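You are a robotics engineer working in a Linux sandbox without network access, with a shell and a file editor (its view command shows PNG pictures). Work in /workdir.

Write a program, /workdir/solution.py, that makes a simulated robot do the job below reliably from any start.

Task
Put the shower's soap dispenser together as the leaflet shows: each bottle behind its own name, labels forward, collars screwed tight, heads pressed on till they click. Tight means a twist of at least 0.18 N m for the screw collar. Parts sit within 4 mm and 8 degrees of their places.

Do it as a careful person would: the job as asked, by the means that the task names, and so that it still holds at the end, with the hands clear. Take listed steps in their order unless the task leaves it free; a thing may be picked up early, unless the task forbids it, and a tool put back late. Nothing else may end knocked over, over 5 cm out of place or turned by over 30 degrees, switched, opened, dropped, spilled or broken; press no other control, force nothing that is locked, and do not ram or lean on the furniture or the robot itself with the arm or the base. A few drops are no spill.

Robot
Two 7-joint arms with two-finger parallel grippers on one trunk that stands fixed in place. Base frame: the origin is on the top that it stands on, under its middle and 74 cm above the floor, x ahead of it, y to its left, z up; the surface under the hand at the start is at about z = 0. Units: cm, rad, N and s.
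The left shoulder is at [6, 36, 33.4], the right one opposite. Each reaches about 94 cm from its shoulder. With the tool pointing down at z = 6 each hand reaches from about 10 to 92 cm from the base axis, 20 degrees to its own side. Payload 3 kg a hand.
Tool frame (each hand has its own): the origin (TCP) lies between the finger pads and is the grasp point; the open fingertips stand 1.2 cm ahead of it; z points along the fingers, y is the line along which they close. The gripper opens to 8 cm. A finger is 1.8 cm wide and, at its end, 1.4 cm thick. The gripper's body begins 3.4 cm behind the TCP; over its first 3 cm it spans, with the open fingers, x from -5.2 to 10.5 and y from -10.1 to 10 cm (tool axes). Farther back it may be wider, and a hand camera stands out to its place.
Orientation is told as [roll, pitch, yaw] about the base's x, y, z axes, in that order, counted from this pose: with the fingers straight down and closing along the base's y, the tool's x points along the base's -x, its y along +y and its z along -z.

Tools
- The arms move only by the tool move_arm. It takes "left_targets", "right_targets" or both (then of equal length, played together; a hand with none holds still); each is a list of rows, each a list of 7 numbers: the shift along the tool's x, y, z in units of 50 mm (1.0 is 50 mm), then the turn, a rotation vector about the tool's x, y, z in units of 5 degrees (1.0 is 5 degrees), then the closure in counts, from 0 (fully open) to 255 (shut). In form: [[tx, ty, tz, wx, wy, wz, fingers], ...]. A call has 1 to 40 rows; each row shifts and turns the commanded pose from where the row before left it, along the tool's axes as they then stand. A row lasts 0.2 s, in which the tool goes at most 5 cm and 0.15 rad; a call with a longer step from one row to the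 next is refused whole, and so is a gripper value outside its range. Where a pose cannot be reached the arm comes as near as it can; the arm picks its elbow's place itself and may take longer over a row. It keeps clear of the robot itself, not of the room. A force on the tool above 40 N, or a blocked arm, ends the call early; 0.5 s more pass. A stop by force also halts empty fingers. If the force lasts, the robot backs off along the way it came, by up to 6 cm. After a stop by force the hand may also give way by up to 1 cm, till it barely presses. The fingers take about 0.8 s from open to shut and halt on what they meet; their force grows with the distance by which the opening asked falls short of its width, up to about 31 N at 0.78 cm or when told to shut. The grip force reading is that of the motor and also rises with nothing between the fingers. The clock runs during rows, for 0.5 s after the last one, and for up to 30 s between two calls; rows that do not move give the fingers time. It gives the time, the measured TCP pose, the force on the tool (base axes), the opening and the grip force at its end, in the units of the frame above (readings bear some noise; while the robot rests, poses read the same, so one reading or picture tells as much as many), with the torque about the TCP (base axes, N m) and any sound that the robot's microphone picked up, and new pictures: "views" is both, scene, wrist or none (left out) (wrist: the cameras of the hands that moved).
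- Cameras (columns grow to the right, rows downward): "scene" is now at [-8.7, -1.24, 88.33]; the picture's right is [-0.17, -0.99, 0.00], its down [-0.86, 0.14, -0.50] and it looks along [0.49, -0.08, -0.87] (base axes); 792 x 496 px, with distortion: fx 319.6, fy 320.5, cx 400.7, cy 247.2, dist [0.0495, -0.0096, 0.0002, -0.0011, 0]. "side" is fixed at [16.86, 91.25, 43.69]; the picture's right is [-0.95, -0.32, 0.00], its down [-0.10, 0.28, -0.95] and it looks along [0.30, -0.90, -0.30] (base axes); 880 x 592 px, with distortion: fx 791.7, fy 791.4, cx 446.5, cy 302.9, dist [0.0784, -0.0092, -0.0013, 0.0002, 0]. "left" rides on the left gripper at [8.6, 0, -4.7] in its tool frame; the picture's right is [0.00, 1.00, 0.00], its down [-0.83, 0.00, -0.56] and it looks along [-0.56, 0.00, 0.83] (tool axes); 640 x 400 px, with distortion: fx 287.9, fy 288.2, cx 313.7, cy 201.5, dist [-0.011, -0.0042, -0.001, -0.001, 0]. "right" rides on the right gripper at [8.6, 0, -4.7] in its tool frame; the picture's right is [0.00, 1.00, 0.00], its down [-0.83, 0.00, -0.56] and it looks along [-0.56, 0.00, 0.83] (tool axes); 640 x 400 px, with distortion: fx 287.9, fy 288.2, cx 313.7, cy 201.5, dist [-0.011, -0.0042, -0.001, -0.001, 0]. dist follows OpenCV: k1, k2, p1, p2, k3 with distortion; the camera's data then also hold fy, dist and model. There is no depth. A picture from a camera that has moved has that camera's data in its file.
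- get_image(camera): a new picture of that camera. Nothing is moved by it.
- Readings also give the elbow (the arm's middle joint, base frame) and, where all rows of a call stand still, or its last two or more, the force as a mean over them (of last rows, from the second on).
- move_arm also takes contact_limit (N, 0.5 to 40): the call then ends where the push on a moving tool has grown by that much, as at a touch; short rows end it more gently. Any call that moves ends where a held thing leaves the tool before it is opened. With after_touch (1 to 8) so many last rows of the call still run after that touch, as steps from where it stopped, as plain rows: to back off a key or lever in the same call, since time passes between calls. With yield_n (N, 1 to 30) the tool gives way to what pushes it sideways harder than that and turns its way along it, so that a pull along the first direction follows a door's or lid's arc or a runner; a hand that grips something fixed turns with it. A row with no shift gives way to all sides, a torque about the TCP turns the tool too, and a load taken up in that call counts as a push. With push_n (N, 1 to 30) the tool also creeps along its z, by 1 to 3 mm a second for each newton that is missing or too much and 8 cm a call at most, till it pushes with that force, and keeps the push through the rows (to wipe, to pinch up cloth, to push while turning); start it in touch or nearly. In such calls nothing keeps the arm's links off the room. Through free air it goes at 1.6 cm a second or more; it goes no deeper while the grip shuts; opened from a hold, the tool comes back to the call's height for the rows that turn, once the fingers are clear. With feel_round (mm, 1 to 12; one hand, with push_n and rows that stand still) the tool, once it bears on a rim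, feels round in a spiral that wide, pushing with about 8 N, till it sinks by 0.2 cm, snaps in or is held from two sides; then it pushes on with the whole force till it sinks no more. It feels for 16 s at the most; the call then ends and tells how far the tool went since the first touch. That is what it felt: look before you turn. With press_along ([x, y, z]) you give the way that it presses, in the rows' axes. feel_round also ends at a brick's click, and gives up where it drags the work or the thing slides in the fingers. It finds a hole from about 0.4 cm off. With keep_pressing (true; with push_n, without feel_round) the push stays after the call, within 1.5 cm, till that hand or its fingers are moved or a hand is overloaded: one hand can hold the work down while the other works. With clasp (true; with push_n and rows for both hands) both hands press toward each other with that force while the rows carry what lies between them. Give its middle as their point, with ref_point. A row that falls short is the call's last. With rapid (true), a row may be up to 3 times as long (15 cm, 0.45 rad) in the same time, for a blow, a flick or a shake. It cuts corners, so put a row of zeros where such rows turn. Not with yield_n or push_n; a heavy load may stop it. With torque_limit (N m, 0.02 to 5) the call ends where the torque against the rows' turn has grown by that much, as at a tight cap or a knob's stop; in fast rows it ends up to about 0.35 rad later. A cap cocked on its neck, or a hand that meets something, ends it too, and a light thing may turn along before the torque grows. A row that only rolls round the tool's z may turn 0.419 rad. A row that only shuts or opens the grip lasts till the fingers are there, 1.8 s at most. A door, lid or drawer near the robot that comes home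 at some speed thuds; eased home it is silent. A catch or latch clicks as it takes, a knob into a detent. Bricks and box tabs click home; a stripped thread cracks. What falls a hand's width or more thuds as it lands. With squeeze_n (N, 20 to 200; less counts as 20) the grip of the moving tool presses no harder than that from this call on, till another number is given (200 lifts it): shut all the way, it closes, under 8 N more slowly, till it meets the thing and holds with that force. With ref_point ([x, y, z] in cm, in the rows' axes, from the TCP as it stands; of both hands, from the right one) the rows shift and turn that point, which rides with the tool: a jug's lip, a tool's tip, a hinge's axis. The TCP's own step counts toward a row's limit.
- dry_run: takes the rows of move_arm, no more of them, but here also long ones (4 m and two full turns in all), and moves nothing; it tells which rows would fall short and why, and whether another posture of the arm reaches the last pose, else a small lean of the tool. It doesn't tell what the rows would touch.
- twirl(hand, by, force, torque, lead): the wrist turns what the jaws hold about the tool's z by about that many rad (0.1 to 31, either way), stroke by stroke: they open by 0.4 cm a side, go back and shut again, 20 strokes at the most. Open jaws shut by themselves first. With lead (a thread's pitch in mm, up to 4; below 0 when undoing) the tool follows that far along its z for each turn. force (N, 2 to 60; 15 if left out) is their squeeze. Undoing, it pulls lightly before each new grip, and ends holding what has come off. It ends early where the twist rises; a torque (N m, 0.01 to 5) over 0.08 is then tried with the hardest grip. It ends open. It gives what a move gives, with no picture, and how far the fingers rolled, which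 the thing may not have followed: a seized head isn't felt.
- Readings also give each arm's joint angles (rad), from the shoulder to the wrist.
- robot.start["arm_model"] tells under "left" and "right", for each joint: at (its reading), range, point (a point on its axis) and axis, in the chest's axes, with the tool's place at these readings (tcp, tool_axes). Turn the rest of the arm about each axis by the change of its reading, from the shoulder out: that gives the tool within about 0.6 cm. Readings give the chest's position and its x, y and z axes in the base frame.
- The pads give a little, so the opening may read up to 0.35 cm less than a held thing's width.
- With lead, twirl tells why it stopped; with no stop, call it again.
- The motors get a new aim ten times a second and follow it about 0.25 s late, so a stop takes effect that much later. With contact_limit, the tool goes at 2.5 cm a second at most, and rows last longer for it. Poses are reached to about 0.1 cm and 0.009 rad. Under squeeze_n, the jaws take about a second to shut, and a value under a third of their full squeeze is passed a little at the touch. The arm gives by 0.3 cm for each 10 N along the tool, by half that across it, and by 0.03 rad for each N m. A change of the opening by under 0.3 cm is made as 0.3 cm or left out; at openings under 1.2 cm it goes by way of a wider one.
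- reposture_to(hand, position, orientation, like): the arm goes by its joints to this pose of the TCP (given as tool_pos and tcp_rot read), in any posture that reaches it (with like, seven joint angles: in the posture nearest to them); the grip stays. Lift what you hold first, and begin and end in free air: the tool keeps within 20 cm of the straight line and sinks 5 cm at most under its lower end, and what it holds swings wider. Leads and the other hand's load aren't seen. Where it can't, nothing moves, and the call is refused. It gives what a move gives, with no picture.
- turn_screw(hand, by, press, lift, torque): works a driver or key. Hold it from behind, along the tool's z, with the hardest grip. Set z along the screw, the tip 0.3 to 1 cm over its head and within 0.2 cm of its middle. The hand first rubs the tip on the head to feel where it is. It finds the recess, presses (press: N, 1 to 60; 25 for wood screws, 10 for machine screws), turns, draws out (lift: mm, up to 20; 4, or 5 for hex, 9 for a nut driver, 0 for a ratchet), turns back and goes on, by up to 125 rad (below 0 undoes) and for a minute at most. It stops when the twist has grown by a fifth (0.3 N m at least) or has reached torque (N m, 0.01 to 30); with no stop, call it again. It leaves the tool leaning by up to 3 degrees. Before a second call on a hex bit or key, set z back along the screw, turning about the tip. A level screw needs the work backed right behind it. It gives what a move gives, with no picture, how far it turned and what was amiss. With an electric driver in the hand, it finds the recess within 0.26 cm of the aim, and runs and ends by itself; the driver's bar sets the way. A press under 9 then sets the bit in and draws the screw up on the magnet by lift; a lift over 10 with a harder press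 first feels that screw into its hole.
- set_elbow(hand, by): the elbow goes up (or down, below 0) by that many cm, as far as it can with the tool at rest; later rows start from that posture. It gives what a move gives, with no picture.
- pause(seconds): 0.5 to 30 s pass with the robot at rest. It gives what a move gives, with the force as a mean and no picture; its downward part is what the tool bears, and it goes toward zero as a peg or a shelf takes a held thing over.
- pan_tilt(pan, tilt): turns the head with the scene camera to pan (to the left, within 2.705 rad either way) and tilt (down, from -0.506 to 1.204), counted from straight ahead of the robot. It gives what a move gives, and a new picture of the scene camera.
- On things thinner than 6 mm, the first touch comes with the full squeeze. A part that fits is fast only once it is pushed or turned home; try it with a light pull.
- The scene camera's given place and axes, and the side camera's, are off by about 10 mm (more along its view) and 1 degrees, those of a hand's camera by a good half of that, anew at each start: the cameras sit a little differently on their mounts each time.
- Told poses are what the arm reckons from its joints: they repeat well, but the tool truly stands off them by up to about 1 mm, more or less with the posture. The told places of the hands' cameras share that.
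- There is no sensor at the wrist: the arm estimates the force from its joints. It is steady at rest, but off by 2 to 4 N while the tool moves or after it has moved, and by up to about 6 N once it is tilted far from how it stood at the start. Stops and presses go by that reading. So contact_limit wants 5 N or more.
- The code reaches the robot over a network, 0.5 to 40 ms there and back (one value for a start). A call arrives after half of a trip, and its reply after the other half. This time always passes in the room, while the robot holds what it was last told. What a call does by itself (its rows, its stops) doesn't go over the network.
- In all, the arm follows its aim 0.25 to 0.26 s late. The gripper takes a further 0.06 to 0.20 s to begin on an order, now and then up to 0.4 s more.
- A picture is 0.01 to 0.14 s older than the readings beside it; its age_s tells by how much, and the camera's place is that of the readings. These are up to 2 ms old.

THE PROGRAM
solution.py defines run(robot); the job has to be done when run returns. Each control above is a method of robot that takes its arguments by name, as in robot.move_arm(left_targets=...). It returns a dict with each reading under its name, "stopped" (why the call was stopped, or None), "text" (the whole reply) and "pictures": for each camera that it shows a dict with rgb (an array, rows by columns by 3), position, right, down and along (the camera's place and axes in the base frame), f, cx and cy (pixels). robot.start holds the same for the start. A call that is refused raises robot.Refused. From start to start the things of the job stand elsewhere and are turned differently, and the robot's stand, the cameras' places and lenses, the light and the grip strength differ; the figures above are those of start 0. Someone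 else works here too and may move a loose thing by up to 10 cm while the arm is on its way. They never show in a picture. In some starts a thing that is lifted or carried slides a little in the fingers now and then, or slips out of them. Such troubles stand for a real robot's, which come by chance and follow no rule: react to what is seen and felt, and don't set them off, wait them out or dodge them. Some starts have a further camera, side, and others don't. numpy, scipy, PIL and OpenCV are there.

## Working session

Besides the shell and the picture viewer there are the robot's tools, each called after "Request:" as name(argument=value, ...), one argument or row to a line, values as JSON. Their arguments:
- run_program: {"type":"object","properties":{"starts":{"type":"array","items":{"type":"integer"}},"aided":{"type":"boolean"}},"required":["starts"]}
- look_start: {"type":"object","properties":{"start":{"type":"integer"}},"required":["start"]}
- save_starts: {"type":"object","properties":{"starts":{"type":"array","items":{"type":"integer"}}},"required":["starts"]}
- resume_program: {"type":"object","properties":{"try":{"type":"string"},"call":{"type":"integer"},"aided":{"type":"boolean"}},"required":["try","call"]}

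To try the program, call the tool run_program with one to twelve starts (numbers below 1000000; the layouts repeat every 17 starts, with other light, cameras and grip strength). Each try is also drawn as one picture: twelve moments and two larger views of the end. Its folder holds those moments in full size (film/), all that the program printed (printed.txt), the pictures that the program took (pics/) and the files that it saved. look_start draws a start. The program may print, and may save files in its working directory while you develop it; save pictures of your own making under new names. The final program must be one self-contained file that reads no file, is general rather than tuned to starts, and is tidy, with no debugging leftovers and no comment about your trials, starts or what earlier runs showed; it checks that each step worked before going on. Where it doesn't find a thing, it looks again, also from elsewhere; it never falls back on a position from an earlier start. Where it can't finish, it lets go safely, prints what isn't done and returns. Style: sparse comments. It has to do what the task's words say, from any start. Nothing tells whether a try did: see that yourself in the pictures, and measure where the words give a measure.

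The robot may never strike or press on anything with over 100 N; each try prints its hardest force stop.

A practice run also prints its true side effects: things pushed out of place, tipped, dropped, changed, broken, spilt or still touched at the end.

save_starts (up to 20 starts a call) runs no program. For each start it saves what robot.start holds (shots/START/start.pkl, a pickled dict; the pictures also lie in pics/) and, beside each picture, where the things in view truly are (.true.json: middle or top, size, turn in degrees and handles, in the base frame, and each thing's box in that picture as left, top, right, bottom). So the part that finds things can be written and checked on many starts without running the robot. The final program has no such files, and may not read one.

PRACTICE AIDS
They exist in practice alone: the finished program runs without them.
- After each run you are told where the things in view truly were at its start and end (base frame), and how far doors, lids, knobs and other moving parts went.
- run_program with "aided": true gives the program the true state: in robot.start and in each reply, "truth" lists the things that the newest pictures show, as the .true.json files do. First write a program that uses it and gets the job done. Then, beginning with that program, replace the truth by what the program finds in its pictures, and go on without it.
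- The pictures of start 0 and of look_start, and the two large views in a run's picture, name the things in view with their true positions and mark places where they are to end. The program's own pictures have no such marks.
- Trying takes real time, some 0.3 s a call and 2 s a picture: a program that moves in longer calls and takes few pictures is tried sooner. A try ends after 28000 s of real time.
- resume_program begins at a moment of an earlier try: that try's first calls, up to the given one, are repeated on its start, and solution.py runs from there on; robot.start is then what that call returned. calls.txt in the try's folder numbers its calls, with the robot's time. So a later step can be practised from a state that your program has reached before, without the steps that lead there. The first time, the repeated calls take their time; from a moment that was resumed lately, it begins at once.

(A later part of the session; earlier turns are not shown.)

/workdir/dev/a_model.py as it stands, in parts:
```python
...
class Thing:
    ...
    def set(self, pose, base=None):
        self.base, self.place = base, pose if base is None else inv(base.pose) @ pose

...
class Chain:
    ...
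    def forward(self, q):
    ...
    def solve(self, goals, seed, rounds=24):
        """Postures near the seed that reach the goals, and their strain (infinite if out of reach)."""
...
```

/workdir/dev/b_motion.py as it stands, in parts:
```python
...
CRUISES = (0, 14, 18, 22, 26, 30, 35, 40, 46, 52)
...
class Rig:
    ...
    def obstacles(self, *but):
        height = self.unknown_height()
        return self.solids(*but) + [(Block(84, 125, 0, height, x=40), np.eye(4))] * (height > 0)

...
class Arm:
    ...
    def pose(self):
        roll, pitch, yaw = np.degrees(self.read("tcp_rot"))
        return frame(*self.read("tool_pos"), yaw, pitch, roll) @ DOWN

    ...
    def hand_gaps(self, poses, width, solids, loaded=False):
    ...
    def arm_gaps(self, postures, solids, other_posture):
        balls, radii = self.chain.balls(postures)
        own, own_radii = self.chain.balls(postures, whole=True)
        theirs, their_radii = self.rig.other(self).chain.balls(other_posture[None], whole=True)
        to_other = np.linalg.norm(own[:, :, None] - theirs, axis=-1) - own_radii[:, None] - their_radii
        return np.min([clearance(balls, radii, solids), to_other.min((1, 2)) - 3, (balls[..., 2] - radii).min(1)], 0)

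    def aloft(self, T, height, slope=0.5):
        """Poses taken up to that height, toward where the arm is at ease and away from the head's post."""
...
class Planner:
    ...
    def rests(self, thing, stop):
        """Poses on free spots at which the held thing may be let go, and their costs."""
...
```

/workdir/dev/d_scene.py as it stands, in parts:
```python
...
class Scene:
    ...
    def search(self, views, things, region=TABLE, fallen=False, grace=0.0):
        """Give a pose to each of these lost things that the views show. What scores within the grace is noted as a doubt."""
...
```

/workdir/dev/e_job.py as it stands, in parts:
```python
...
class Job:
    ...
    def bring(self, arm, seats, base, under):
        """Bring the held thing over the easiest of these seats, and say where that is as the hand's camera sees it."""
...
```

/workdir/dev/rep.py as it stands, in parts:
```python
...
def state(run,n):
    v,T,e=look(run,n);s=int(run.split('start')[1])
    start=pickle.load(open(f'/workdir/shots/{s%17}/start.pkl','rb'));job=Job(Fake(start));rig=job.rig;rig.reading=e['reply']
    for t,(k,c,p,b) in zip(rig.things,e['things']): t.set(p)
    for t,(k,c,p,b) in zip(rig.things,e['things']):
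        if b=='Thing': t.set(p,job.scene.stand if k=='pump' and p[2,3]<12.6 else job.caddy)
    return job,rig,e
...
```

```bash
cd /workdir && sed -n '/c613\] > take head/,/c672\]/p' runs/045_start70/log.txt | cut -c1-190 | head -70; cd dev; python show.py 045_start78:99:160,100,320 045_start78:101:160,100,320
```

```text
[1290.0 c613] > take head right cost 10.1 at [ 24.4 -41.5   0. ] lean 45 tilt 0 rel 45 w 2.15 direct True
[1307.2 c618]     v146 follow head s0.99 n50 moved 0.07/1.2 err -0.01 -0.02 0.00 yaw 0.1 tilt 0/0.0
[1311.4 c622]     v147 follow head s0.95 n86 moved 0.10/0.0 err 0.09 -0.01 0.00 yaw 0.1 tilt 0/0.0
[1316.1 c626] > put 1
[1320.4 c629]     v148 turned head s0.67 n65 moved 0.07/0.8 err -0.00 -0.04 -0.04 yaw -0.0 tilt 0/0.0
[1320.4 c629]     v148 follow caddy s0.95 n129 moved 0.10/0.1 err -0.13 -0.07 0.00 yaw -0.0 tilt 0/0.0
[1320.4 c629]     v148 see_part pump s0.00 n0 moved 0.00/0.0 err -0.28 -0.12 -0.00 yaw -0.0 tilt 0/0.0
[1322.3 c631]     v149 turned head s0.70 n63 moved 0.05/0.7 err -0.07 0.01 -0.03 yaw -0.1 tilt 0/0.0
[1322.3 c631]     v149 follow caddy s0.98 n118 moved 0.02/0.0 err -0.11 -0.06 0.00 yaw -0.0 tilt 0/0.0
[1322.3 c631]     v149 see_part pump s0.00 n0 moved 0.00/0.0 err -0.26 -0.12 -0.00 yaw -0.0 tilt 0/0.0
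[1324.7 c633]     v150 turned head s0.78 n65 moved 0.04/0.6 err 0.03 0.01 0.04 yaw -0.1 tilt 0/0.0
[1324.7 c633]     v150 follow caddy s0.77 n113 moved 0.02/0.0 err -0.09 -0.05 0.00 yaw -0.0 tilt 0/0.0
[1324.7 c633]     v150 see_part pump s0.92 n24 moved 0.20/0.0 err -0.07 -0.00 -0.00 yaw -0.0 tilt 0/0.0
[1328.0 c635]   lowered head z 17.08 short 0.14 F [2.3, -3.6, 4.4]
[1328.9 c636]     v151 turned head s0.48 n59 moved 0.23/0.1 err -0.05 0.20 -0.02 yaw -1.0 tilt 0/0.0
[1328.9 c636]     v151 turned head s0.68 n41 moved 0.12/1.0 err -0.34 1.18 0.53 yaw 5.0 tilt 0/47.7
[1328.9 c636]     v151 turned head s0.71 n33 moved 0.28/1.2 err -0.38 1.35 1.04 yaw 9.5 tilt 0/70.8
[1330.5 c637] PRINT the head does not go into its place
[1332.2 c639]     v152 <genexpr> orange bottle s0.68 n55 moved 0.09/0.4 err -0.11 -0.04 0.76 yaw -0.9 tilt 0/0.3
[1332.2 c639]     v152 <genexpr> orange bottle s0.58 n55 moved 0.05/0.2 err -0.14 -0.06 -1.30 yaw -1.0 tilt 0/0.2
[1334.0 c641]     v153 turned head s0.78 n42 moved 0.08/1.2 err -0.32 1.21 0.51 yaw 3.8 tilt 0/47.7
[1334.0 c641] > put 360
[1339.0 c643]    reposture_to right stopped: None heard: thud [35.54, 2.94, 26.05] [0.1, -1.9, -1.0] 2.09
[1341.5 c645]     v154 turned head s0.59 n38 moved 0.05/0.2 err 1.19 0.40 0.73 yaw 4.1 tilt 3/44.7
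[1343.7 c647]     v155 turned head s0.61 n37 moved 0.08/0.2 err 1.19 0.28 0.70 yaw 4.3 tilt 3/45.1
[1348.5 c649]    move_arm right stopped:  row 16 (right hand): TOUCH heard: None [35.56, 3.06, 1.73] [1.3, -5.7, -1.2] 2.09
[1348.5 c649]   lowered head z 0.53 short 0.17 F [1.3, -5.7, -1.2]
[1348.5 c649] > release tcp z 1.73 over seat 0.00 tilt 45 floor -0.2
[1351.3 c652]     v156 <genexpr> head s0.48 n79 moved 0.07/0.0 err 1.16 0.24 0.52 yaw 4.4 tilt 0/45.0
[1351.3 c652]     v156 <genexpr> head s0.17 n89 moved 0.39/0.0 err 0.88 0.06 6.52 yaw 4.3 tilt 0/45.2
[1351.3 c652] > lose head [36.6  3.3  0.5]
[1351.3 c652] PRINT the head has been put down, to be taken anew
[1351.3 c652] > examine head [36.6  3.3  0.5] tilt 45
[1364.6 c662] > search 3 views ['head'][('pump head', [53.7, -19.5, 17.4], 177.0, 0), ('pump head', [36.9, 3.1, 1.1], 90.0, 0), ('pump head', [33.5, -43.4, 1.1], -72.0, 0)]
[1364.6 c662]   FOUND head centre [35.4  3.   0. ] tilt 0
[1364.6 c662] > take head right cost 2.9 at [35.4  3.   0. ] lean 0 tilt 0 rel 0 w 2.15 direct True
[1374.6 c665]     v160 follow head s0.87 n60 moved 0.03/0.4 err -0.02 -0.15 0.00 yaw 0.1 tilt 0/0.0
[1377.3 c667]    move_arm right stopped:  row 4 (right hand): the force on the tool passed its limit at 41 N (the readings are from heard: None [35.36, 2.98, 6.21] [-0.2, -1.2, 0.9] 4.4
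[1377.3 c667] PRINT the right hand met something on its way to the head
[1377.3 c667] > take head right cost 4.0 at [35.4  3.   0. ] lean 0 tilt 0 rel 0 w 2.15 direct True
[1388.2 c671]     v161 follow head s0.91 n51 moved 0.05/0.3 err 0.02 -0.12 0.00 yaw -0.2 tilt 0/0.0
[1391.9 c675]     v162 follow head s0.78 n88 moved 0.06/0.8 err 0.08 -0.10 0.00 yaw -1.0 tilt 0/0.0
[1394.8 c677]    move_arm right stopped:  row 6 (right hand): TOUCH heard: None [35.49, 2.93, 1.59] [0.9, -1.8, -1.6] 4.4
[1394.8 c677] PRINT the right hand met something on its way to the head
[1394.8 c677] > take head left cost 5.0 at [35.5  3.   0. ] lean 0 tilt 0 rel 0 w 2.15 direct True
[1413.5 c684]     v163 follow head s0.87 n64 moved 0.09/0.1 err 0.00 -0.04 0.00 yaw -0.9 tilt 0/0.0
[1417.7 c688]     v164 follow head s0.86 n112 moved 0.04/0.3 err -0.02 -0.01 0.00 yaw -0.7 tilt 0/0.0
[1422.2 c692] > put 1
[1427.3 c695]     v165 turned head s0.83 n112 moved 0.02/2.4 err 0.08 -0.04 0.08 yaw -0.8 tilt 0/0.2
[1427.3 c695]     v165 follow caddy s0.89 n216 moved 0.14/0.4 err 0.00 0.05 0.00 yaw 0.4 tilt 0/0.0
[1427.3 c695]     v165 see_part pump s0.01 n36 moved 0.00/0.0 err -7.65 0.39 -0.00 yaw 0.4 tilt 0/0.0
[1429.5 c697]     v166 turned head s0.76 n111 moved 0.04/2.3 err 0.01 -0.03 0.04 yaw -0.4 tilt 0/0.0
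[1429.5 c697]     v166 follow caddy s0.88 n184 moved 0.01/0.0 err 0.01 0.06 0.00 yaw 0.3 tilt 0/0.0
[1429.5 c697]     v166 see_part pump s0.01 n34 moved 0.00/0.0 err -7.65 0.41 -0.00 yaw 0.3 tilt 0/0.0
[1431.9 c699]     v167 turned head s0.64 n121 moved 0.06/1.5 err 0.08 -0.00 -0.01 yaw 0.3 tilt 0/0.0
[1431.9 c699]     v167 follow stand s0.56 n113 moved 0.01/0.1 err -0.11 -0.23 0.00 yaw -0.1 tilt 0/0.0
[1431.9 c699]     v167 follow caddy s0.90 n172 moved 0.01/0.0 err 0.02 0.05 0.00 yaw 0.4 tilt 0/0.0
[1431.9 c699]     v167 see_part pump s0.01 n53 moved 0.00/0.0 err -7.64 0.40 -0.00 yaw 0.4 tilt 0/0.0
[1435.0 c701]   lowered head z 16.94 short 0.00 F [0.3, 0.5, 0.3]
[1436.0 c702]     v168 turned head s0.72 n113 moved 0.04/2.3 err 0.08 -0.03 0.06 yaw -0.5 tilt 0/0.1
[1437.0 c703]   push z 16.70 F [0.4, 0.0, 0.6]
[1437.9 c704]   push z 16.44 F [0.5, -0.1, 0.2]
[1438.8 c705]   push z 16.19 F [1.4, 0.3, 1.5]
[1439.8 c706]   push z 15.97 F [-0.4, 0.4, 0.7]
[1440.7 c707]   push z 15.75 F [0.4, -1.1, -0.4]
[1441.4 c708]   push z 15.76 F [0.4, -1.1, -0.4]
[1441.4 c708] PRINT a head does not click
[1443.7 c710]     v169 <genexpr> orange bottle s0.01 n137 moved 0.02/0.0 err 14.09 -32.51 2.98 yaw -39.6 tilt 90/0.0
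[1443.7 c710]     v169 <genexpr> orange bottle s0.02 n114 moved 0.00/0.0 err 14.08 -32.50 1.00 yaw -39.6 tilt 90/0.0
[1444.7 c711]     v170 turned head s0.70 n118 moved 0.02/1.7 err 0.02 -0.07 0.02 yaw 0.1 tilt 0/0.1
```

View /workdir/v/a.png

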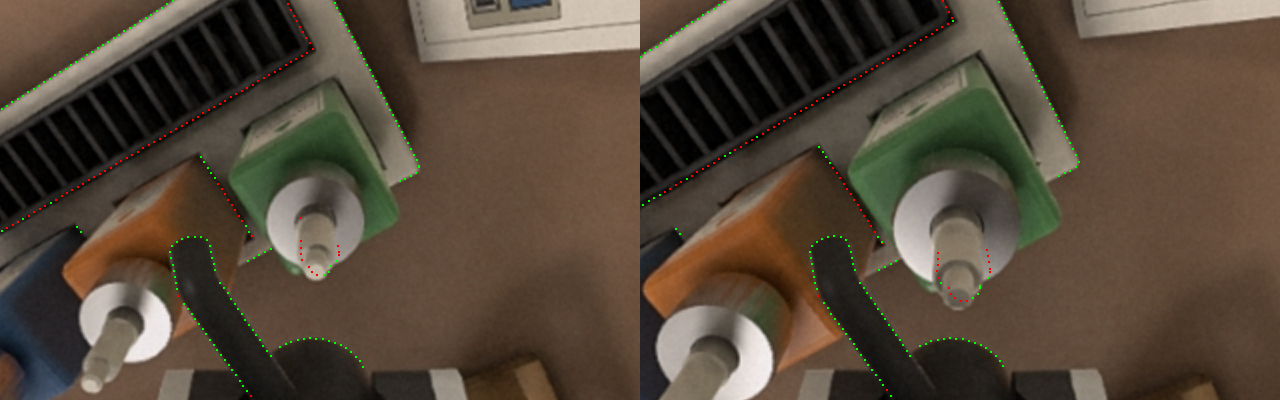

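```bash
cd /workdir/dev && cat > t73.py <<'EOF'
import re,glob
rows=[]
for f in sorted(glob.glob('/workdir/runs/0[12][0-9]_*/log.txt')+glob.glob('/workdir/runs/045_*/log.txt')):
    V={}
    for l in open(f):
        m=re.search(r'v(\d+) turned (.*?) s([\d.]+) n(\d+) moved \S+ err (\S+) (\S+) (\S+) yaw \S+ tilt (\d+)/([\d.]+)',l)
        if m: V.setdefault(m.group(1),[]).append((m.group(2),float(m.group(3)),int(m.group(4)),int(m.group(8)),float(m.group(9)),sum(float(m.group(i))**2 for i in (5,6,7))**.5))
    for v,L in V.items():
        if len(L)>1 and L[0][1]<.5:
            fi=L[0];b=max(L[1:],key=lambda r:r[1]*r[2]**.3)
            if b[2]>fi[2]/2 and b[1]>max(fi[1]+.15,.6): print(f.split('/')[-2],v,fi[0],'firm',fi[1:3],'rival',b[1:3],'ratio %.2f'%(b[1]*b[2]/max(fi[1]*fi[2],1)),'true tilt',b[3],'firm',fi[4],'rival',b[4],'err %.2f %.2f'%(fi[5],b[5]))
EOF
python t73.py | awk '{print}' | tail -60 | cut -c1-150; grep -h -A14 "> take head.* w 5.2" ../runs/0[24]*/log.txt | grep -E "> take head|PRINT|> release" | cut -c1-120 | tail -40
```

```text
019_start5 111 head firm (0.47, 28) rival (0.64, 65) ratio 3.16 true tilt 25 firm 0.3 rival 13.3 err 1.98 1.93
019_start5 112 head firm (0.42, 33) rival (0.64, 68) ratio 3.14 true tilt 25 firm 0.3 rival 12.8 err 1.85 1.90
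019_start5 113 head firm (0.26, 48) rival (0.64, 65) ratio 3.33 true tilt 26 firm 0.3 rival 13.6 err 1.84 1.91
019_start5 114 head firm (0.35, 35) rival (0.65, 56) ratio 2.97 true tilt 25 firm 0.4 rival 23.0 err 1.75 1.73
019_start5 115 head firm (0.3, 50) rival (0.65, 65) ratio 2.82 true tilt 26 firm 0.3 rival 13.7 err 1.99 1.96
019_start5 116 head firm (0.32, 51) rival (0.64, 66) ratio 2.59 true tilt 26 firm 0.3 rival 13.7 err 1.97 1.93
019_start5 118 head firm (0.4, 34) rival (0.62, 59) ratio 2.69 true tilt 25 firm 0.3 rival 23.4 err 1.75 1.79
019_start5 119 head firm (0.42, 29) rival (0.63, 68) ratio 3.52 true tilt 25 firm 0.3 rival 13.0 err 1.88 1.91
019_start5 120 head firm (0.34, 39) rival (0.63, 48) ratio 2.28 true tilt 26 firm 0.3 rival 24.2 err 1.85 1.79
019_start5 127 head firm (0.33, 45) rival (0.99, 27) ratio 1.80 true tilt 46 firm 0.3 rival 35.4 err 1.40 2.18
019_start5 160 head firm (0.38, 58) rival (0.88, 63) ratio 2.52 true tilt 180 firm 180.0 rival 173.0 err 3.90 3.93
021_start7 26 collar firm (0.4, 169) rival (0.68, 146) ratio 1.47 true tilt 110 firm 109.8 rival 122.4 err 2.82 2.75
021_start7 27 collar firm (0.27, 183) rival (0.67, 137) ratio 1.86 true tilt 98 firm 110.3 rival 62.3 err 2.35 2.52
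021_start7 28 collar firm (0.49, 104) rival (0.65, 137) ratio 1.75 true tilt 145 firm 109.9 rival 133.9 err 2.82 3.03
021_start7 35 collar firm (0.38, 158) rival (0.63, 91) ratio 0.95 true tilt 101 firm 110.0 rival 98.3 err 2.95 2.81
024_start1 76 pump firm (0.26, 69) rival (0.64, 45) ratio 1.61 true tilt 0 firm 0.1 rival 1.5 err 0.14 0.41
024_start11 122 collar firm (0.29, 49) rival (0.68, 48) ratio 2.30 true tilt 90 firm 90.2 rival 92.0 err 2.74 2.79
024_start17 17 tray firm (0.38, 447) rival (0.72, 478) ratio 2.03 true tilt 9 firm 1.2 rival 9.7 err 2.44 1.41
024_start6 166 collar firm (0.49, 56) rival (0.66, 53) ratio 1.27 true tilt 90 firm 90.0 rival 112.4 err 2.25 3.40
027_start34 24 tray firm (0.42, 440) rival (0.66, 441) ratio 1.58 true tilt 2 firm 0.4 rival 2.5 err 0.76 0.49
027_start36 97 collar firm (0.23, 90) rival (0.63, 99) ratio 3.01 true tilt 9 firm 0.2 rival 9.1 err 0.33 0.56
027_start36 114 head firm (0.48, 111) rival (0.66, 104) ratio 1.29 true tilt 0 firm 0.2 rival 1.0 err 0.27 0.60
027_start36 116 head firm (0.14, 105) rival (0.64, 69) ratio 3.00 true tilt 75 firm 0.1 rival 84.5 err 2.90 4.98
027_start36 173 head firm (0.46, 58) rival (0.71, 62) ratio 1.65 true tilt 43 firm 89.7 rival 138.4 err 4.22 4.37
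028_start41 83 collar firm (0.1, 103) rival (0.74, 101) ratio 7.26 true tilt 1 firm 0.1 rival 0.4 err 0.46 0.17
028_start50 123 head firm (0.48, 98) rival (0.77, 95) ratio 1.56 true tilt 0 firm 0.2 rival 11.7 err 0.08 0.41
045_start68 71 collar firm (0.45, 95) rival (0.74, 101) ratio 1.75 true tilt 6 firm 0.4 rival 4.1 err 0.21 0.34
045_start70 151 head firm (0.48, 59) rival (0.68, 41) ratio 0.98 true tilt 0 firm 0.0 rival 47.7 err 0.21 1.34
045_start76 17 tray firm (0.37, 482) rival (0.75, 515) ratio 2.17 true tilt 10 firm 2.5 rival 10.0 err 2.60 1.78
045_start76 102 collar firm (0.49, 105) rival (0.79, 108) ratio 1.66 true tilt 5 firm 0.5 rival 3.9 err 0.18 0.26
[1356.7 c678] > take head right cost 2.9 at [28.1 -0.   0. ] lean 15 tilt 0 rel 15 w 2.15 direct True
[ 948.9 c439] > take head right cost 14.9 at [ 14.1 -23.8   0. ] lean 45 tilt 0 rel 45 w 5.2 direct False
[ 985.5 c460] > release tcp z 1.78 over seat 0.01 tilt 0 floor 0.0
[ 988.3 c463] PRINT the head has been put down, to be taken anew
[ 988.3 c463] > take head right cost 2.8 at [34. -0.  0.] lean 0 tilt 0 rel 0 w 2.15 direct True
[1285.0 c609] > take head right cost 19.3 at [  9.6 -22.9   0. ] lean 45 tilt 0 rel 45 w 5.2 direct False
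[1325.0 c631] > release tcp z 1.75 over seat 0.00 tilt 0 floor -0.0
[1328.0 c634] PRINT the head has been put down, to be taken anew
[1328.0 c634] > take head right cost 6.1 at [ 22. -15.   0.] lean 15 tilt 0 rel 15 w 2.15 direct True
[1020.0 c463] > take head right cost 15.6 at [ 22.4 -27.3   0. ] lean 45 tilt 0 rel 45 w 5.2 direct False
[1085.3 c487] > release tcp z 1.77 over seat 0.00 tilt 0 floor -0.0
[1088.6 c490] PRINT the head has been put down, to be taken anew
[1088.6 c490] > take head left cost 2.8 at [37.  3.  0.] lean 15 tilt 0 rel 15 w 2.15 direct True
[1040.2 c478] > take head left cost 10.7 at [30.4 -5.7  0. ] lean 30 tilt 0 rel 30 w 5.2 direct False
[1093.9 c497] > release tcp z 1.74 over seat 0.00 tilt 0 floor -0.0
[1097.2 c500] PRINT the head has been put down, to be taken anew
[1097.2 c500] > take head left cost 2.8 at [ 34. -12.   0.] lean 15 tilt 0 rel 15 w 2.15 direct True
[ 977.0 c449] > take head right cost 13.7 at [ 15.8 -24.    0. ] lean 45 tilt 0 rel 45 w 5.2 direct False
[1025.7 c469] > release tcp z 1.76 over seat 0.00 tilt 0 floor -0.0
[1029.1 c472] PRINT the head has been put down, to be taken anew
[1029.1 c472] > take head left cost 2.3 at [ 22. -12.   0.] lean 0 tilt 0 rel -0 w 2.15 direct True
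[1595.3 c110] > take head right cost 35.1 at [  6.4 -15.1   1.1] lean 9 tilt 90 rel 81 w 5.2 direct False
[1614.6 c117] PRINT the right hand does not reach the head that way
[1614.6 c117] > take head right cost 41.1 at [  6.4 -15.1   1.1] lean 9 tilt 90 rel 81 w 5.2 direct False
[1615.7 c120] PRINT the right hand does not reach the head that way
[1615.7 c120] > take head right cost 43.8 at [  6.4 -15.1   1.1] lean 9 tilt 90 rel -81 w 5.2 direct False
[1618.5 c121] PRINT no clear way for the right arm
[1618.5 c121] PRINT Not done: putting the head in its place, and what comes after it; it fails again and again
[1504.6 c732] > take head right cost 19.4 at [  9.8 -22.8   0. ] lean 45 tilt 0 rel 45 w 5.2 direct False
[1538.6 c750] PRINT the head has slipped out of the right hand
[1559.2 c763] > take head left cost 17.6 at [18.  -4.9  1.1] lean 18 tilt 90 rel 72 w 5.2 direct False
[1595.6 c785] PRINT the left hand did not get where it was to go
[1595.6 c785] > take head left cost 23.0 at [18.  -4.9  1.1] lean 27 tilt 90 rel -63 w 5.2 direct False
[1621.7 c802] PRINT the head has slipped out of the left hand
[1703.2 c836] > take head right cost 32.3 at [  6.9 -14.3   1.1] lean 9 tilt 90 rel 81 w 5.2 direct False
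[1739.6 c855] PRINT no clear way for the right arm
[ 995.1 c457] > take head right cost 14.9 at [ 14.2 -23.7   0. ] lean 45 tilt 0 rel 45 w 5.2 direct False
[1031.2 c476] > release tcp z 1.79 over seat 0.00 tilt 0 floor -0.0
[1033.9 c479] PRINT the head has been put down, to be taken anew
[1033.9 c479] > take head right cost 2.8 at [34. -0.  0.] lean 0 tilt 0 rel 0 w 2.15 direct True
```

```bash
cd /workdir && sed -n '/c836\] > take head/,/c857\]/p' runs/045_start66/log.txt | cut -c1-170; sed -n '/c732\] > take head/,/c751\]/p' runs/045_start66/log.txt | cut -c1-170;  sed -n '/c785\] > take head/,/c803\]/p' runs/045_start66/log.txt | cut -c1-170
```

```text
[1703.2 c836] > take head right cost 32.3 at [  6.9 -14.3   1.1] lean 9 tilt 90 rel 81 w 5.2 direct False
[1720.9 c843]     v187 follow head s0.99 n66 moved 0.19/1.1 err 1.19 1.37 1.88 yaw -10.7 tilt 92/90.0
[1725.3 c847]     v188 follow head s0.97 n112 moved 0.07/1.0 err 1.14 1.41 1.88 yaw -9.7 tilt 92/90.0
[1731.9 c853]     v189 turned head s0.83 n130 moved 0.10/0.1 err 1.13 1.34 1.96 yaw -9.7 tilt 92/90.0
[1731.9 c853]     v189 turned head s0.62 n121 moved 0.13/1.1 err 1.43 1.13 1.40 yaw -75.1 tilt 92/66.2
[1731.9 c853]     v189 turned head s0.67 n123 moved 0.08/0.6 err 1.21 1.28 1.67 yaw -56.3 tilt 92/78.3
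[1731.9 c853]     v189 turned head s0.91 n132 moved 0.21/1.4 err 1.20 1.29 2.04 yaw -2.6 tilt 92/91.4
[1731.9 c853]     v189 turned head s0.69 n134 moved 0.14/1.7 err 1.00 1.48 2.08 yaw 32.9 tilt 92/100.3
[1731.9 c853] > put 360
[1731.9 c853] > sidestep right [  6.9 -16.2   6.2] 6.0
[1737.1 c854] > sidestep right [  9.  -12.6   9.3] 6.0
[1739.6 c855] > sidestep right [ 13.  -12.7   9.7] 6.0
[1739.6 c855] PRINT no clear way for the right arm
[1740.8 c856]     v190 turned head s0.72 n132 moved 0.04/0.3 err 1.20 1.40 2.03 yaw -2.6 tilt 92/91.4
[1740.8 c856] > put 360
[1740.8 c856] > sidestep right [ 12.9 -12.7   9.7] 6.0
[1740.8 c856] PRINT no clear way for the right arm
[1743.6 c857]     v191 turned head s0.72 n131 moved 0.04/0.2 err 1.20 1.39 2.03 yaw -2.5 tilt 92/91.4
[1504.6 c732] > take head right cost 19.4 at [  9.8 -22.8   0. ] lean 45 tilt 0 rel 45 w 5.2 direct False
[1520.1 c737]     v170 follow head s0.97 n49 moved 0.02/0.7 err -0.02 0.03 0.00 yaw -0.1 tilt 0/0.0
[1524.8 c741]     v171 follow head s0.77 n101 moved 0.05/0.3 err -0.04 0.07 0.00 yaw 0.3 tilt 0/0.0
[1530.0 c745] > put 361
[1536.0 c748]     v172 turned head s0.82 n127 moved 0.18/1.3 err -0.03 -0.02 0.27 yaw -1.6 tilt 5/0.4
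[1537.3 c749]    move_arm right stopped:  row 4 (right hand): the held thing left the tool heard: None [20.83, -15.83, 7.82] [1.1, 0.0, 0.9] 2.24
[1537.3 c749] > lose head [ 22.1 -15.1   6. ]
[1538.6 c750] PRINT the head has slipped out of the right hand
[1543.7 c755] > search 1 views ['head'][('pump head', [32.1, 3.8, 17.5], 111.0, 0), ('pump head', [29.3, 11.3, 17.4], 110.0, 2), ('pump head', [18.8, -6.7, 0.8], -38.0, 9
[1543.7 c755]   FOUND head centre [17.6 -5.8  1.1] tilt 90
[1543.7 c755] > examine head [18.  -4.9  1.1] tilt 90
[1559.2 c763] > search 3 views ['head'][('pump head', [32.1, 3.8, 17.5], 111.0, 0), ('pump head', [29.3, 11.3, 17.4], 110.0, 2), ('pump head', [18.8, -6.7, 0.8], -38.0, 9
[1559.2 c763]   FOUND head centre [17.5 -5.9  1.1] tilt 90
[1559.2 c763] > take head left cost 17.6 at [18.  -4.9  1.1] lean 18 tilt 90 rel 72 w 5.2 direct False
[1580.3 c769]   TEXT move_arm left hand out of reach, approached as far as the arm can: row 6 (row 6: joint 1, 7 at its end (1 is at the shoulder); short by 2.4 cm and 0.
[1580.3 c769]   OFF left [7.44 0.42] [20.8 -6.8 15. ] [ 2.854 -0.143 -1.532  2.334 -0.374  1.094 -3.641]
[1584.2 c773]   TEXT move_arm left hand out of reach, approached as far as the arm can: row 6 (row 6: joint 1, 7 at its end (1 is at the shoulder); short by 2.6 cm and 0.
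[1584.2 c773]   OFF left [7.54 0.32] [20.8 -6.8 15. ] [ 2.861 -0.138 -1.539  2.328 -0.375  1.107 -3.641]
[1588.0 c777]   TEXT move_arm left hand out of reach, approached as far as the arm can: row 6 (row 6: joint 1, 7 at its end (1 is at the shoulder); short by 2.4 cm and 0.
[1588.0 c777]   OFF left [7.47 0.27] [20.8 -6.8 15. ] [ 2.873 -0.143 -1.552  2.328 -0.372  1.105 -3.643]
[1591.8 c781]   TEXT move_arm left hand out of reach, approached as far as the arm can: row 6 (row 6: joint 1, 7 at its end (1 is at the shoulder); short by 2.5 cm and 0.
[1591.8 c781]   OFF left [7.59 0.14] [20.8 -6.8 15. ] [ 2.857 -0.14  -1.536  2.328 -0.374  1.105 -3.646]
[1595.6 c785]   TEXT move_arm left hand out of reach, approached as far as the arm can: row 6 (row 6: joint 1, 7 at its end (1 is at the shoulder); short by 2.5 cm and 0.
[1595.6 c785]   OFF left [7.53 0.64] [20.8 -6.8 15. ] [ 2.878 -0.126 -1.557  2.327 -0.365  1.108 -3.649]
[1595.6 c785] PRINT the left hand did not get where it was to go
[1595.6 c785] > take head left cost 23.0 at [18.  -4.9  1.1] lean 27 tilt 90 rel -63 w 5.2 direct False
[1603.1 c789]     v177 follow head s0.82 n57 moved 0.04/0.6 err -1.74 0.56 1.88 yaw 10.8 tilt 92/90.0
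[1607.7 c793]     v178 follow head s0.88 n105 moved 0.04/0.1 err -1.74 0.52 1.88 yaw 10.9 tilt 92/90.0
[1614.6 c799]     v179 turned head s0.84 n133 moved 0.05/0.3 err -1.71 0.51 1.91 yaw 11.4 tilt 92/89.9
[1614.6 c799]     v179 turned head s0.83 n134 moved 0.18/2.5 err -1.71 0.44 2.10 yaw -34.5 tilt 92/100.5
[1614.6 c799]     v179 turned head s0.85 n133 moved 0.08/0.7 err -1.71 0.52 1.94 yaw 7.9 tilt 92/90.6
[1614.6 c799]     v179 turned head s0.68 n132 moved 0.17/1.4 err -1.71 0.55 1.59 yaw 56.9 tilt 92/78.8
[1614.6 c799]     v179 turned head s0.63 n116 moved 0.53/5.1 err -1.94 0.30 0.80 yaw 86.6 tilt 92/56.0
[1614.6 c799] > put 360
[1620.4 c801]    reposture_to left stopped: stopped (left hand): the held thing left the tool heard: thud [20.79, -10.35, 14.07] [2.0, 0.7, -0.6] 0.0
[1620.4 c801] > lose head [21.2 -8.6 13.1]
[1621.7 c802] PRINT the head has slipped out of the left hand
[1625.9 c805] > search 1 views ['head'][('pump head', [32.1, 3.8, 17.5], 111.0, 0), ('pump head', [29.3, 11.3, 17.4], 110.0, 2), ('pump head', [6.3, -15.6, 0.8], 76.0, 92
[1625.9 c805]   FOUND head centre [  6.8 -14.2   1.1] tilt 90
[1625.9 c805] > examine head [  5.9 -13.8   1.1] tilt 90
[1646.6 c814] > search 3 views ['head'][('pump head', [32.1, 3.8, 17.5], 111.0, 0), ('pump head', [29.3, 11.3, 17.4], 110.0, 2), ('pump head', [6.3, -15.6, 0.8], 76.0, 92
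[1646.6 c814]   FOUND head centre [  6.9 -14.2   1.1] tilt 90
[1646.6 c814] > shove head [  5.9 -13.8   1.1]
[1679.0 c823]   TEXT move_arm left hand out of reach, approached as far as the arm can: row 9 (row 9: the arm would meet the robot's body; short by 0.4 cm and 0.0 rad) / 
[1679.0 c823]   OFF left [5.15 0.13] [ 10.6 -15.4   1.8] [1.309 0.604 0.161 2.108 0.452 0.812 0.557]
[1680.7 c825] > lose head [  7.9 -14.3   1.1]
[1680.7 c825] PRINT no hand could take the head from where it was
[1680.7 c825] > examine head [  7.9 -14.3   1.1] tilt 90
[1703.2 c836] > search 3 views ['head'][('pump head', [32.1, 3.8, 17.5], 111.0, 0), ('pump head', [29.3, 11.3, 17.4], 110.0, 2), ('pump head', [6.9, -16.2, 0.8], 68.0, 92
[1703.2 c836]   FOUND head centre [  7.8 -14.9   1.1] tilt 90
[1703.2 c836] > take head right cost 32.3 at [  6.9 -14.3   1.1] lean 9 tilt 90 rel 81 w 5.2 direct False
[1720.9 c843]     v187 follow head s0.99 n66 moved 0.19/1.1 err 1.19 1.37 1.88 yaw -10.7 tilt 92/90.0
[1725.3 c847]     v188 follow head s0.97 n112 moved 0.07/1.0 err 1.14 1.41 1.88 yaw -9.7 tilt 92/90.0
[1731.9 c853]     v189 turned head s0.83 n130 moved 0.10/0.1 err 1.13 1.34 1.96 yaw -9.7 tilt 92/90.0
[1731.9 c853]     v189 turned head s0.62 n121 moved 0.13/1.1 err 1.43 1.13 1.40 yaw -75.1 tilt 92/66.2
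[1731.9 c853]     v189 turned head s0.67 n123 moved 0.08/0.6 err 1.21 1.28 1.67 yaw -56.3 tilt 92/78.3
[1731.9 c853]     v189 turned head s0.91 n132 moved 0.21/1.4 err 1.20 1.29 2.04 yaw -2.6 tilt 92/91.4
[1731.9 c853]     v189 turned head s0.69 n134 moved 0.14/1.7 err 1.00 1.48 2.08 yaw 32.9 tilt 92/100.3
[1731.9 c853] > put 360
[1731.9 c853] > sidestep right [  6.9 -16.2   6.2] 6.0
[1737.1 c854] > sidestep right [  9.  -12.6   9.3] 6.0
[1739.6 c855] > sidestep right [ 13.  -12.7   9.7] 6.0
[1739.6 c855] PRINT no clear way for the right arm
[1740.8 c856]     v190 turned head s0.72 n132 moved 0.04/0.3 err 1.20 1.40 2.03 yaw -2.6 tilt 92/91.4
[1740.8 c856] > put 360
[1740.8 c856] > sidestep right [ 12.9 -12.7   9.7] 6.0
[1740.8 c856] PRINT no clear way for the right arm
[1743.6 c857]     v191 turned head s0.72 n131 moved 0.04/0.2 err 1.20 1.39 2.03 yaw -2.5 tilt 92/91.4
[1743.6 c857] > put 360
[1743.6 c857] > sidestep right [ 12.9 -12.7   9.7] 6.0
[1743.6 c857] PRINT no clear way for the right arm
[1746.4 c858]     v192 turned head s0.72 n131 moved 0.04/0.3 err 1.20 1.39 2.03 yaw -2.5 tilt 92/91.4
[1746.4 c858] > put 360
[1746.4 c858] > sidestep right [ 12.9 -12.7   9.7] 6.0
[1746.4 c858] PRINT no clear way for the right arm
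[1749.2 c859]     v193 turned head s0.72 n131 moved 0.04/0.2 err 1.20 1.39 2.03 yaw -2.5 tilt 92/91.4
[1749.2 c859] PRINT Not done: putting the head in its place, and what comes after it; the head cannot be put down
[1749.2 c859] > put 360
[1749.2 c859] > sidestep right [ 12.9 -12.7   9.7] 6.0
[1749.2 c859] PRINT no clear way for the right arm
[1751.9 c860]     v194 turned head s0.72 n132 moved 0.04/0.2 err 1.19 1.40 2.02 yaw -2.5 tilt 92/91.4
[1751.9 c860] > put 360
[1751.9 c860] > sidestep right [ 12.9 -12.7   9.7] 6.0
[1751.9 c860] PRINT no clear way for the right arm
[1754.7 c861]     v195 turned head s0.71 n132 moved 0.04/0.2 err 1.20 1.40 2.03 yaw -2.5 tilt 92/91.4
[1754.7 c861] > put 360
[1754.7 c861] > sidestep right [ 12.9 -12.7   9.7] 6.0
[1754.7 c861] PRINT no clear way for the right arm
[1757.4 c862]     v196 turned head s0.71 n132 moved 0.04/0.2 err 1.20 1.39 2.03 yaw -2.4 tilt 92/91.4
[1757.4 c862] > put 360
[1757.4 c862] > sidestep right [ 12.9 -12.7   9.7] 6.0
[1757.4 c862] PRINT no clear way for the right arm
[1760.1 c863]     v197 turned head s0.72 n132 moved 0.04/0.2 err 1.19 1.40 2.02 yaw -2.4 tilt 92/91.4
[1760.1 c863] PRINT the head cannot be put down
[1764.5 c864]    move_arm right stopped:  row 19 (right hand): TOUCH heard: None [13.09, -12.72, 1.66] [-0.7, -1.5, -0.1] 4.96
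[1764.5 c864] > release tcp z 1.66 over seat 0.00 tilt 91 floor 0.0
[1767.2 c867]     v198 <genexpr> head s0.97 n96 moved 0.10/0.0 err 1.17 1.33 1.95 yaw -2.6 tilt 92/91.4
[1767.2 c867]     v198 <genexpr> head s0.02 n136 moved 0.04/0.0 err 1.08 1.24 8.00 yaw -2.4 tilt 92/91.4
[1775.8 c871] cpu 230
[1595.6 c785] > take head left cost 23.0 at [18.  -4.9  1.1] lean 27 tilt 90 rel -63 w 5.2 direct False
[1603.1 c789]     v177 follow head s0.82 n57 moved 0.04/0.6 err -1.74 0.56 1.88 yaw 10.8 tilt 92/90.0
[1607.7 c793]     v178 follow head s0.88 n105 moved 0.04/0.1 err -1.74 0.52 1.88 yaw 10.9 tilt 92/90.0
[1614.6 c799]     v179 turned head s0.84 n133 moved 0.05/0.3 err -1.71 0.51 1.91 yaw 11.4 tilt 92/89.9
[1614.6 c799]     v179 turned head s0.83 n134 moved 0.18/2.5 err -1.71 0.44 2.10 yaw -34.5 tilt 92/100.5
[1614.6 c799]     v179 turned head s0.85 n133 moved 0.08/0.7 err -1.71 0.52 1.94 yaw 7.9 tilt 92/90.6
[1614.6 c799]     v179 turned head s0.68 n132 moved 0.17/1.4 err -1.71 0.55 1.59 yaw 56.9 tilt 92/78.8
[1614.6 c799]     v179 turned head s0.63 n116 moved 0.53/5.1 err -1.94 0.30 0.80 yaw 86.6 tilt 92/56.0
[1614.6 c799] > put 360
[1620.4 c801]    reposture_to left stopped: stopped (left hand): the held thing left the tool heard: thud [20.79, -10.35, 14.07] [2.0, 0.7, -0.6] 0.0
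[1620.4 c801] > lose head [21.2 -8.6 13.1]
[1621.7 c802] PRINT the head has slipped out of the left hand
[1625.9 c805] > search 1 views ['head'][('pump head', [32.1, 3.8, 17.5], 111.0, 0), ('pump head', [29.3, 11.3, 17.4], 110.0, 2), ('pump head', [6.3, -15.6, 0.8], 76.0, 92
[1625.9 c805]   FOUND head centre [  6.8 -14.2   1.1] tilt 90
[1625.9 c805] > examine head [  5.9 -13.8   1.1] tilt 90
[1646.6 c814] > search 3 views ['head'][('pump head', [32.1, 3.8, 17.5], 111.0, 0), ('pump head', [29.3, 11.3, 17.4], 110.0, 2), ('pump head', [6.3, -15.6, 0.8], 76.0, 92
[1646.6 c814]   FOUND head centre [  6.9 -14.2   1.1] tilt 90
[1646.6 c814] > shove head [  5.9 -13.8   1.1]
[1679.0 c823]   TEXT move_arm left hand out of reach, approached as far as the arm can: row 9 (row 9: the arm would meet the robot's body; short by 0.4 cm and 0.0 rad) / 
[1679.0 c823]   OFF left [5.15 0.13] [ 10.6 -15.4   1.8] [1.309 0.604 0.161 2.108 0.452 0.812 0.557]
[1680.7 c825] > lose head [  7.9 -14.3   1.1]
[1680.7 c825] PRINT no hand could take the head from where it was
[1680.7 c825] > examine head [  7.9 -14.3   1.1] tilt 90
[1703.2 c836] > search 3 views ['head'][('pump head', [32.1, 3.8, 17.5], 111.0, 0), ('pump head', [29.3, 11.3, 17.4], 110.0, 2), ('pump head', [6.9, -16.2, 0.8], 68.0, 92
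[1703.2 c836]   FOUND head centre [  7.8 -14.9   1.1] tilt 90
[1703.2 c836] > take head right cost 32.3 at [  6.9 -14.3   1.1] lean 9 tilt 90 rel 81 w 5.2 direct False
[1720.9 c843]     v187 follow head s0.99 n66 moved 0.19/1.1 err 1.19 1.37 1.88 yaw -10.7 tilt 92/90.0
[1725.3 c847]     v188 follow head s0.97 n112 moved 0.07/1.0 err 1.14 1.41 1.88 yaw -9.7 tilt 92/90.0
[1731.9 c853]     v189 turned head s0.83 n130 moved 0.10/0.1 err 1.13 1.34 1.96 yaw -9.7 tilt 92/90.0
[1731.9 c853]     v189 turned head s0.62 n121 moved 0.13/1.1 err 1.43 1.13 1.40 yaw -75.1 tilt 92/66.2
[1731.9 c853]     v189 turned head s0.67 n123 moved 0.08/0.6 err 1.21 1.28 1.67 yaw -56.3 tilt 92/78.3
[1731.9 c853]     v189 turned head s0.91 n132 moved 0.21/1.4 err 1.20 1.29 2.04 yaw -2.6 tilt 92/91.4
[1731.9 c853]     v189 turned head s0.69 n134 moved 0.14/1.7 err 1.00 1.48 2.08 yaw 32.9 tilt 92/100.3
[1731.9 c853] > put 360
[1731.9 c853] > sidestep right [  6.9 -16.2   6.2] 6.0
[1737.1 c854] > sidestep right [  9.  -12.6   9.3] 6.0
[1739.6 c855] > sidestep right [ 13.  -12.7   9.7] 6.0
[1739.6 c855] PRINT no clear way for the right arm
[1740.8 c856]     v190 turned head s0.72 n132 moved 0.04/0.3 err 1.20 1.40 2.03 yaw -2.6 tilt 92/91.4
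[1740.8 c856] > put 360
[1740.8 c856] > sidestep right [ 12.9 -12.7   9.7] 6.0
[1740.8 c856] PRINT no clear way for the right arm
[1743.6 c857]     v191 turned head s0.72 n131 moved 0.04/0.2 err 1.20 1.39 2.03 yaw -2.5 tilt 92/91.4
[1743.6 c857] > put 360
[1743.6 c857] > sidestep right [ 12.9 -12.7   9.7] 6.0
[1743.6 c857] PRINT no clear way for the right arm
[1746.4 c858]     v192 turned head s0.72 n131 moved 0.04/0.3 err 1.20 1.39 2.03 yaw -2.5 tilt 92/91.4
[1746.4 c858] > put 360
[1746.4 c858] > sidestep right [ 12.9 -12.7   9.7] 6.0
[1746.4 c858] PRINT no clear way for the right arm
[1749.2 c859]     v193 turned head s0.72 n131 moved 0.04/0.2 err 1.20 1.39 2.03 yaw -2.5 tilt 92/91.4
[1749.2 c859] PRINT Not done: putting the head in its place, and what comes after it; the head cannot be put down
[1749.2 c859] > put 360
[1749.2 c859] > sidestep right [ 12.9 -12.7   9.7] 6.0
[1749.2 c859] PRINT no clear way for the right arm
[1751.9 c860]     v194 turned head s0.72 n132 moved 0.04/0.2 err 1.19 1.40 2.02 yaw -2.5 tilt 92/91.4
[1751.9 c860] > put 360
[1751.9 c860] > sidestep right [ 12.9 -12.7   9.7] 6.0
[1751.9 c860] PRINT no clear way for the right arm
[1754.7 c861]     v195 turned head s0.71 n132 moved 0.04/0.2 err 1.20 1.40 2.03 yaw -2.5 tilt 92/91.4
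[1754.7 c861] > put 360
[1754.7 c861] > sidestep right [ 12.9 -12.7   9.7] 6.0
[1754.7 c861] PRINT no clear way for the right arm
[1757.4 c862]     v196 turned head s0.71 n132 moved 0.04/0.2 err 1.20 1.39 2.03 yaw -2.4 tilt 92/91.4
[1757.4 c862] > put 360
[1757.4 c862] > sidestep right [ 12.9 -12.7   9.7] 6.0
[1757.4 c862] PRINT no clear way for the right arm
[1760.1 c863]     v197 turned head s0.72 n132 moved 0.04/0.2 err 1.19 1.40 2.02 yaw -2.4 tilt 92/91.4
[1760.1 c863] PRINT the head cannot be put down
[1764.5 c864]    move_arm right stopped:  row 19 (right hand): TOUCH heard: None [13.09, -12.72, 1.66] [-0.7, -1.5, -0.1] 4.96
[1764.5 c864] > release tcp z 1.66 over seat 0.00 tilt 91 floor 0.0
[1767.2 c867]     v198 <genexpr> head s0.97 n96 moved 0.10/0.0 err 1.17 1.33 1.95 yaw -2.6 tilt 92/91.4
[1767.2 c867]     v198 <genexpr> head s0.02 n136 moved 0.04/0.0 err 1.08 1.24 8.00 yaw -2.4 tilt 92/91.4
[1775.8 c871] cpu 230
```

```bash
cd /workdir/dev && cat > t74.py <<'EOF'
from t63 import *
job,rig,e=state('045_start66',190);sc=job.scene;R=rig.arms[1]
h=[t for t,(k,c,p,b) in zip(rig.things,e['things']) if b=='Arm'][0];h.set(h.pose,R);R.load=h;R.load_width=R.width
print(R.pose,R.joints)
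def travel(goal,posture):
    print('goal',goal,posture);solids=rig.obstacles(h);other=rig.arms[0].joints;self=R
    for slope,height in product((.5,1.5),CRUISES):
        ends = np.array([self.aloft(self.pose, height, slope), self.aloft(goal, height, slope)])
        (first, last), strain = self.chain.solve(ends, np.array([self.joints, posture]))
        legs = np.vstack([np.linspace(self.pose, ends[0], 7)[1:], np.linspace(goal, ends[1], 7)[1:]])
        seeds = np.vstack([np.linspace(self.joints, first, 7)[1:], np.linspace(posture, last, 7)[1:]])
        swing = np.linspace(first, last, 31)
        parts = ((self.chain.forward(swing)[2], swing), (legs, self.chain.solve(legs, seeds, 6)[0]))
        print(slope,height,ends[:,:3,3].ravel(),strain,[(self.hand_gaps(t, self.width, solids, True).min().round(1), self.arm_gaps(q, solids, other).min().round(1)) for t,q in parts])
    raise SystemExit
R.travel=travel
job.bring(R,job.planner.rests(h,None),None,None)
EOF
python t74.py | sed 's/np.float64//g'
```

```text
[[  0.84  -0.52  -0.13  12.94]
 [ -0.51  -0.85   0.1  -12.68]
 [ -0.16  -0.02  -0.99   9.74]
 [  0.     0.     0.     1.  ]] [ 0.67  0.12  0.33  2.72 -2.73 -0.31  1.16]
goal [[ -0.6    0.17  -0.78  37.66]
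 [  0.1    0.99   0.13 -39.18]
 [  0.79  -0.    -0.61  15.  ]
 [  0.     0.     0.     1.  ]] [-0.13  0.22  0.01  2.35  0.04  1.48  0.03]
0.5 0 [ 12.94 -12.68   9.74  37.66 -39.18  15.  ] [12.26  0.  ] [((-1.0), (3.6)), ((6.6), (9.3))]
0.5 14 [ 15.83 -10.69  14.    37.66 -39.18  15.  ] [14.57  0.  ] [((-0.4), (4.8)), ((6.7), (9.7))]
0.5 18 [ 18.3   -8.82  18.    37.66 -39.18  18.  ] [inf  0.] [((0.2), (7.7)), ((6.4), (9.9))]
0.5 22 [ 19.01  -6.95  22.    37.66 -39.18  22.  ] [inf  0.] [((1.7), (11.4)), ((7.1), (9.9))]
0.5 26 [ 19.73  -5.09  26.    37.66 -39.18  26.  ] [inf  0.] [((5.7), (11.3)), ((7.6), (10.0))]
0.5 30 [ 20.44  -3.22  30.    37.66 -39.18  30.  ] [inf  0.] [((6.9), (8.7)), ((7.8), (10.0))]
0.5 35 [ 21.23  -1.17  35.    37.66 -39.18  35.  ] [inf  0.] [((4.9), (7.9)), ((8.2), (9.8))]
0.5 40 [ 21.23  -1.17  40.    37.66 -39.18  40.  ] [inf  0.] [((3.9), (7.5)), ((8.9), (9.8))]
0.5 46 [ 21.23  -1.17  46.    37.66 -39.18  46.  ] [inf  0.] [((2.9), (6.6)), ((9.1), (9.7))]
0.5 52 [ 21.23  -1.17  52.    37.66 -39.18  52.  ] [inf  0.] [((2.0), (5.9)), ((9.1), (9.7))]
1.5 0 [ 12.94 -12.68   9.74  37.66 -39.18  15.  ] [12.26  0.  ] [((-1.0), (3.6)), ((6.6), (9.3))]
1.5 14 [ 19.11  -6.71  14.    37.66 -39.18  15.  ] [inf  0.] [((-0.4), (3.7)), ((3.7), (9.9))]
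1.5 18 [ 21.23  -1.17  18.    37.66 -39.18  18.  ] [inf  0.] [((-0.9), (6.9)), ((2.1), (9.7))]
1.5 22 [ 21.23  -1.17  22.    37.66 -39.18  22.  ] [inf  0.] [((0.7), (8.6)), ((4.2), (9.8))]
1.5 26 [ 21.23  -1.17  26.    37.66 -39.18  26.  ] [inf  0.] [((5.1), (8.2)), ((6.0), (9.8))]
1.5 30 [ 21.23  -1.17  30.    37.66 -39.18  30.  ] [inf  0.] [((6.0), (8.0)), ((7.1), (9.8))]
1.5 35 [ 21.23  -1.17  35.    37.66 -39.18  35.  ] [inf  0.] [((4.9), (7.9)), ((8.2), (9.8))]
1.5 40 [ 21.23  -1.17  40.    37.66 -39.18  40.  ] [inf  0.] [((3.9), (7.5)), ((8.9), (9.8))]
1.5 46 [ 21.23  -1.17  46.    37.66 -39.18  46.  ] [inf  0.] [((2.9), (6.6)), ((9.1), (9.7))]
1.5 52 [ 21.23  -1.17  52.    37.66 -39.18  52.  ] [inf  0.] [((2.0), (5.9)), ((9.1), (9.7))]
```

```bash
cd /workdir/dev && cat > t75.py <<'EOF'
from t63 import *
job,rig,e=state('045_start66',190);sc=job.scene;R=rig.arms[1]
h=[t for t,(k,c,p,b) in zip(rig.things,e['things']) if b=='Arm'][0];h.set(h.pose,R);R.load=h;R.load_width=R.width
print(R.chain.low,R.chain.high)
def travel(goal,posture):
    solids=rig.obstacles(h);other=rig.arms[0].joints;self=R
    for slope,height in product((.5,),CRUISES):
        ends = np.array([self.aloft(self.pose, height, slope), self.aloft(goal, height, slope)])
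        (first, last), strain = self.chain.solve(ends, np.array([self.joints, posture]))
        swing = np.linspace(self.joints, last, 31);t=self.chain.forward(swing)[2]
        print(slope,height,t[:,2,3].min().round(1),self.hand_gaps(t, self.width, solids, True).min().round(1), self.arm_gaps(swing, solids, other).min().round(1))
    rng=np.random.default_rng(0);t0=time.time()
    V=np.clip(self.joints+rng.uniform(-1,1,(300,7)),self.chain.low+.3,self.chain.high-.3);T=self.chain.forward(V)[2]
    ok=T[:,2,3]>self.pose[2,3]+10;print(ok.sum());n=0
    for v in V[ok]:
        swing=np.linspace(self.joints,v,11);t=self.chain.forward(swing)[2]
        g=min(self.hand_gaps(t, self.width, solids, True).min(), self.arm_gaps(swing, solids, other).min());n+=g>3
    print(n,time.time()-t0)
    raise SystemExit
R.travel=travel
job.bring(R,job.planner.rests(h,None),None,None)
EOF
python t75.py | sed 's/np.float64//g'
```

```text
[-2.86 -1.73 -2.86  0.1  -2.86 -0.58 -3.65] [2.86 1.73 2.86 3.04 2.86 3.12 2.08]
0.5 0 9.3 -0.4 4.2
0.5 14 9.3 -0.4 4.2
0.5 18 9.4 -0.4 4.1
0.5 22 9.5 -0.4 4.2
0.5 26 9.6 -0.4 4.4
0.5 30 9.7 -0.1 4.3
0.5 35 9.7 0.6 4.3
0.5 40 9.7 0.3 4.3
0.5 46 9.8 0.5 4.3
0.5 52 9.8 0.3 4.2
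132
48 1.9974300861358643
```

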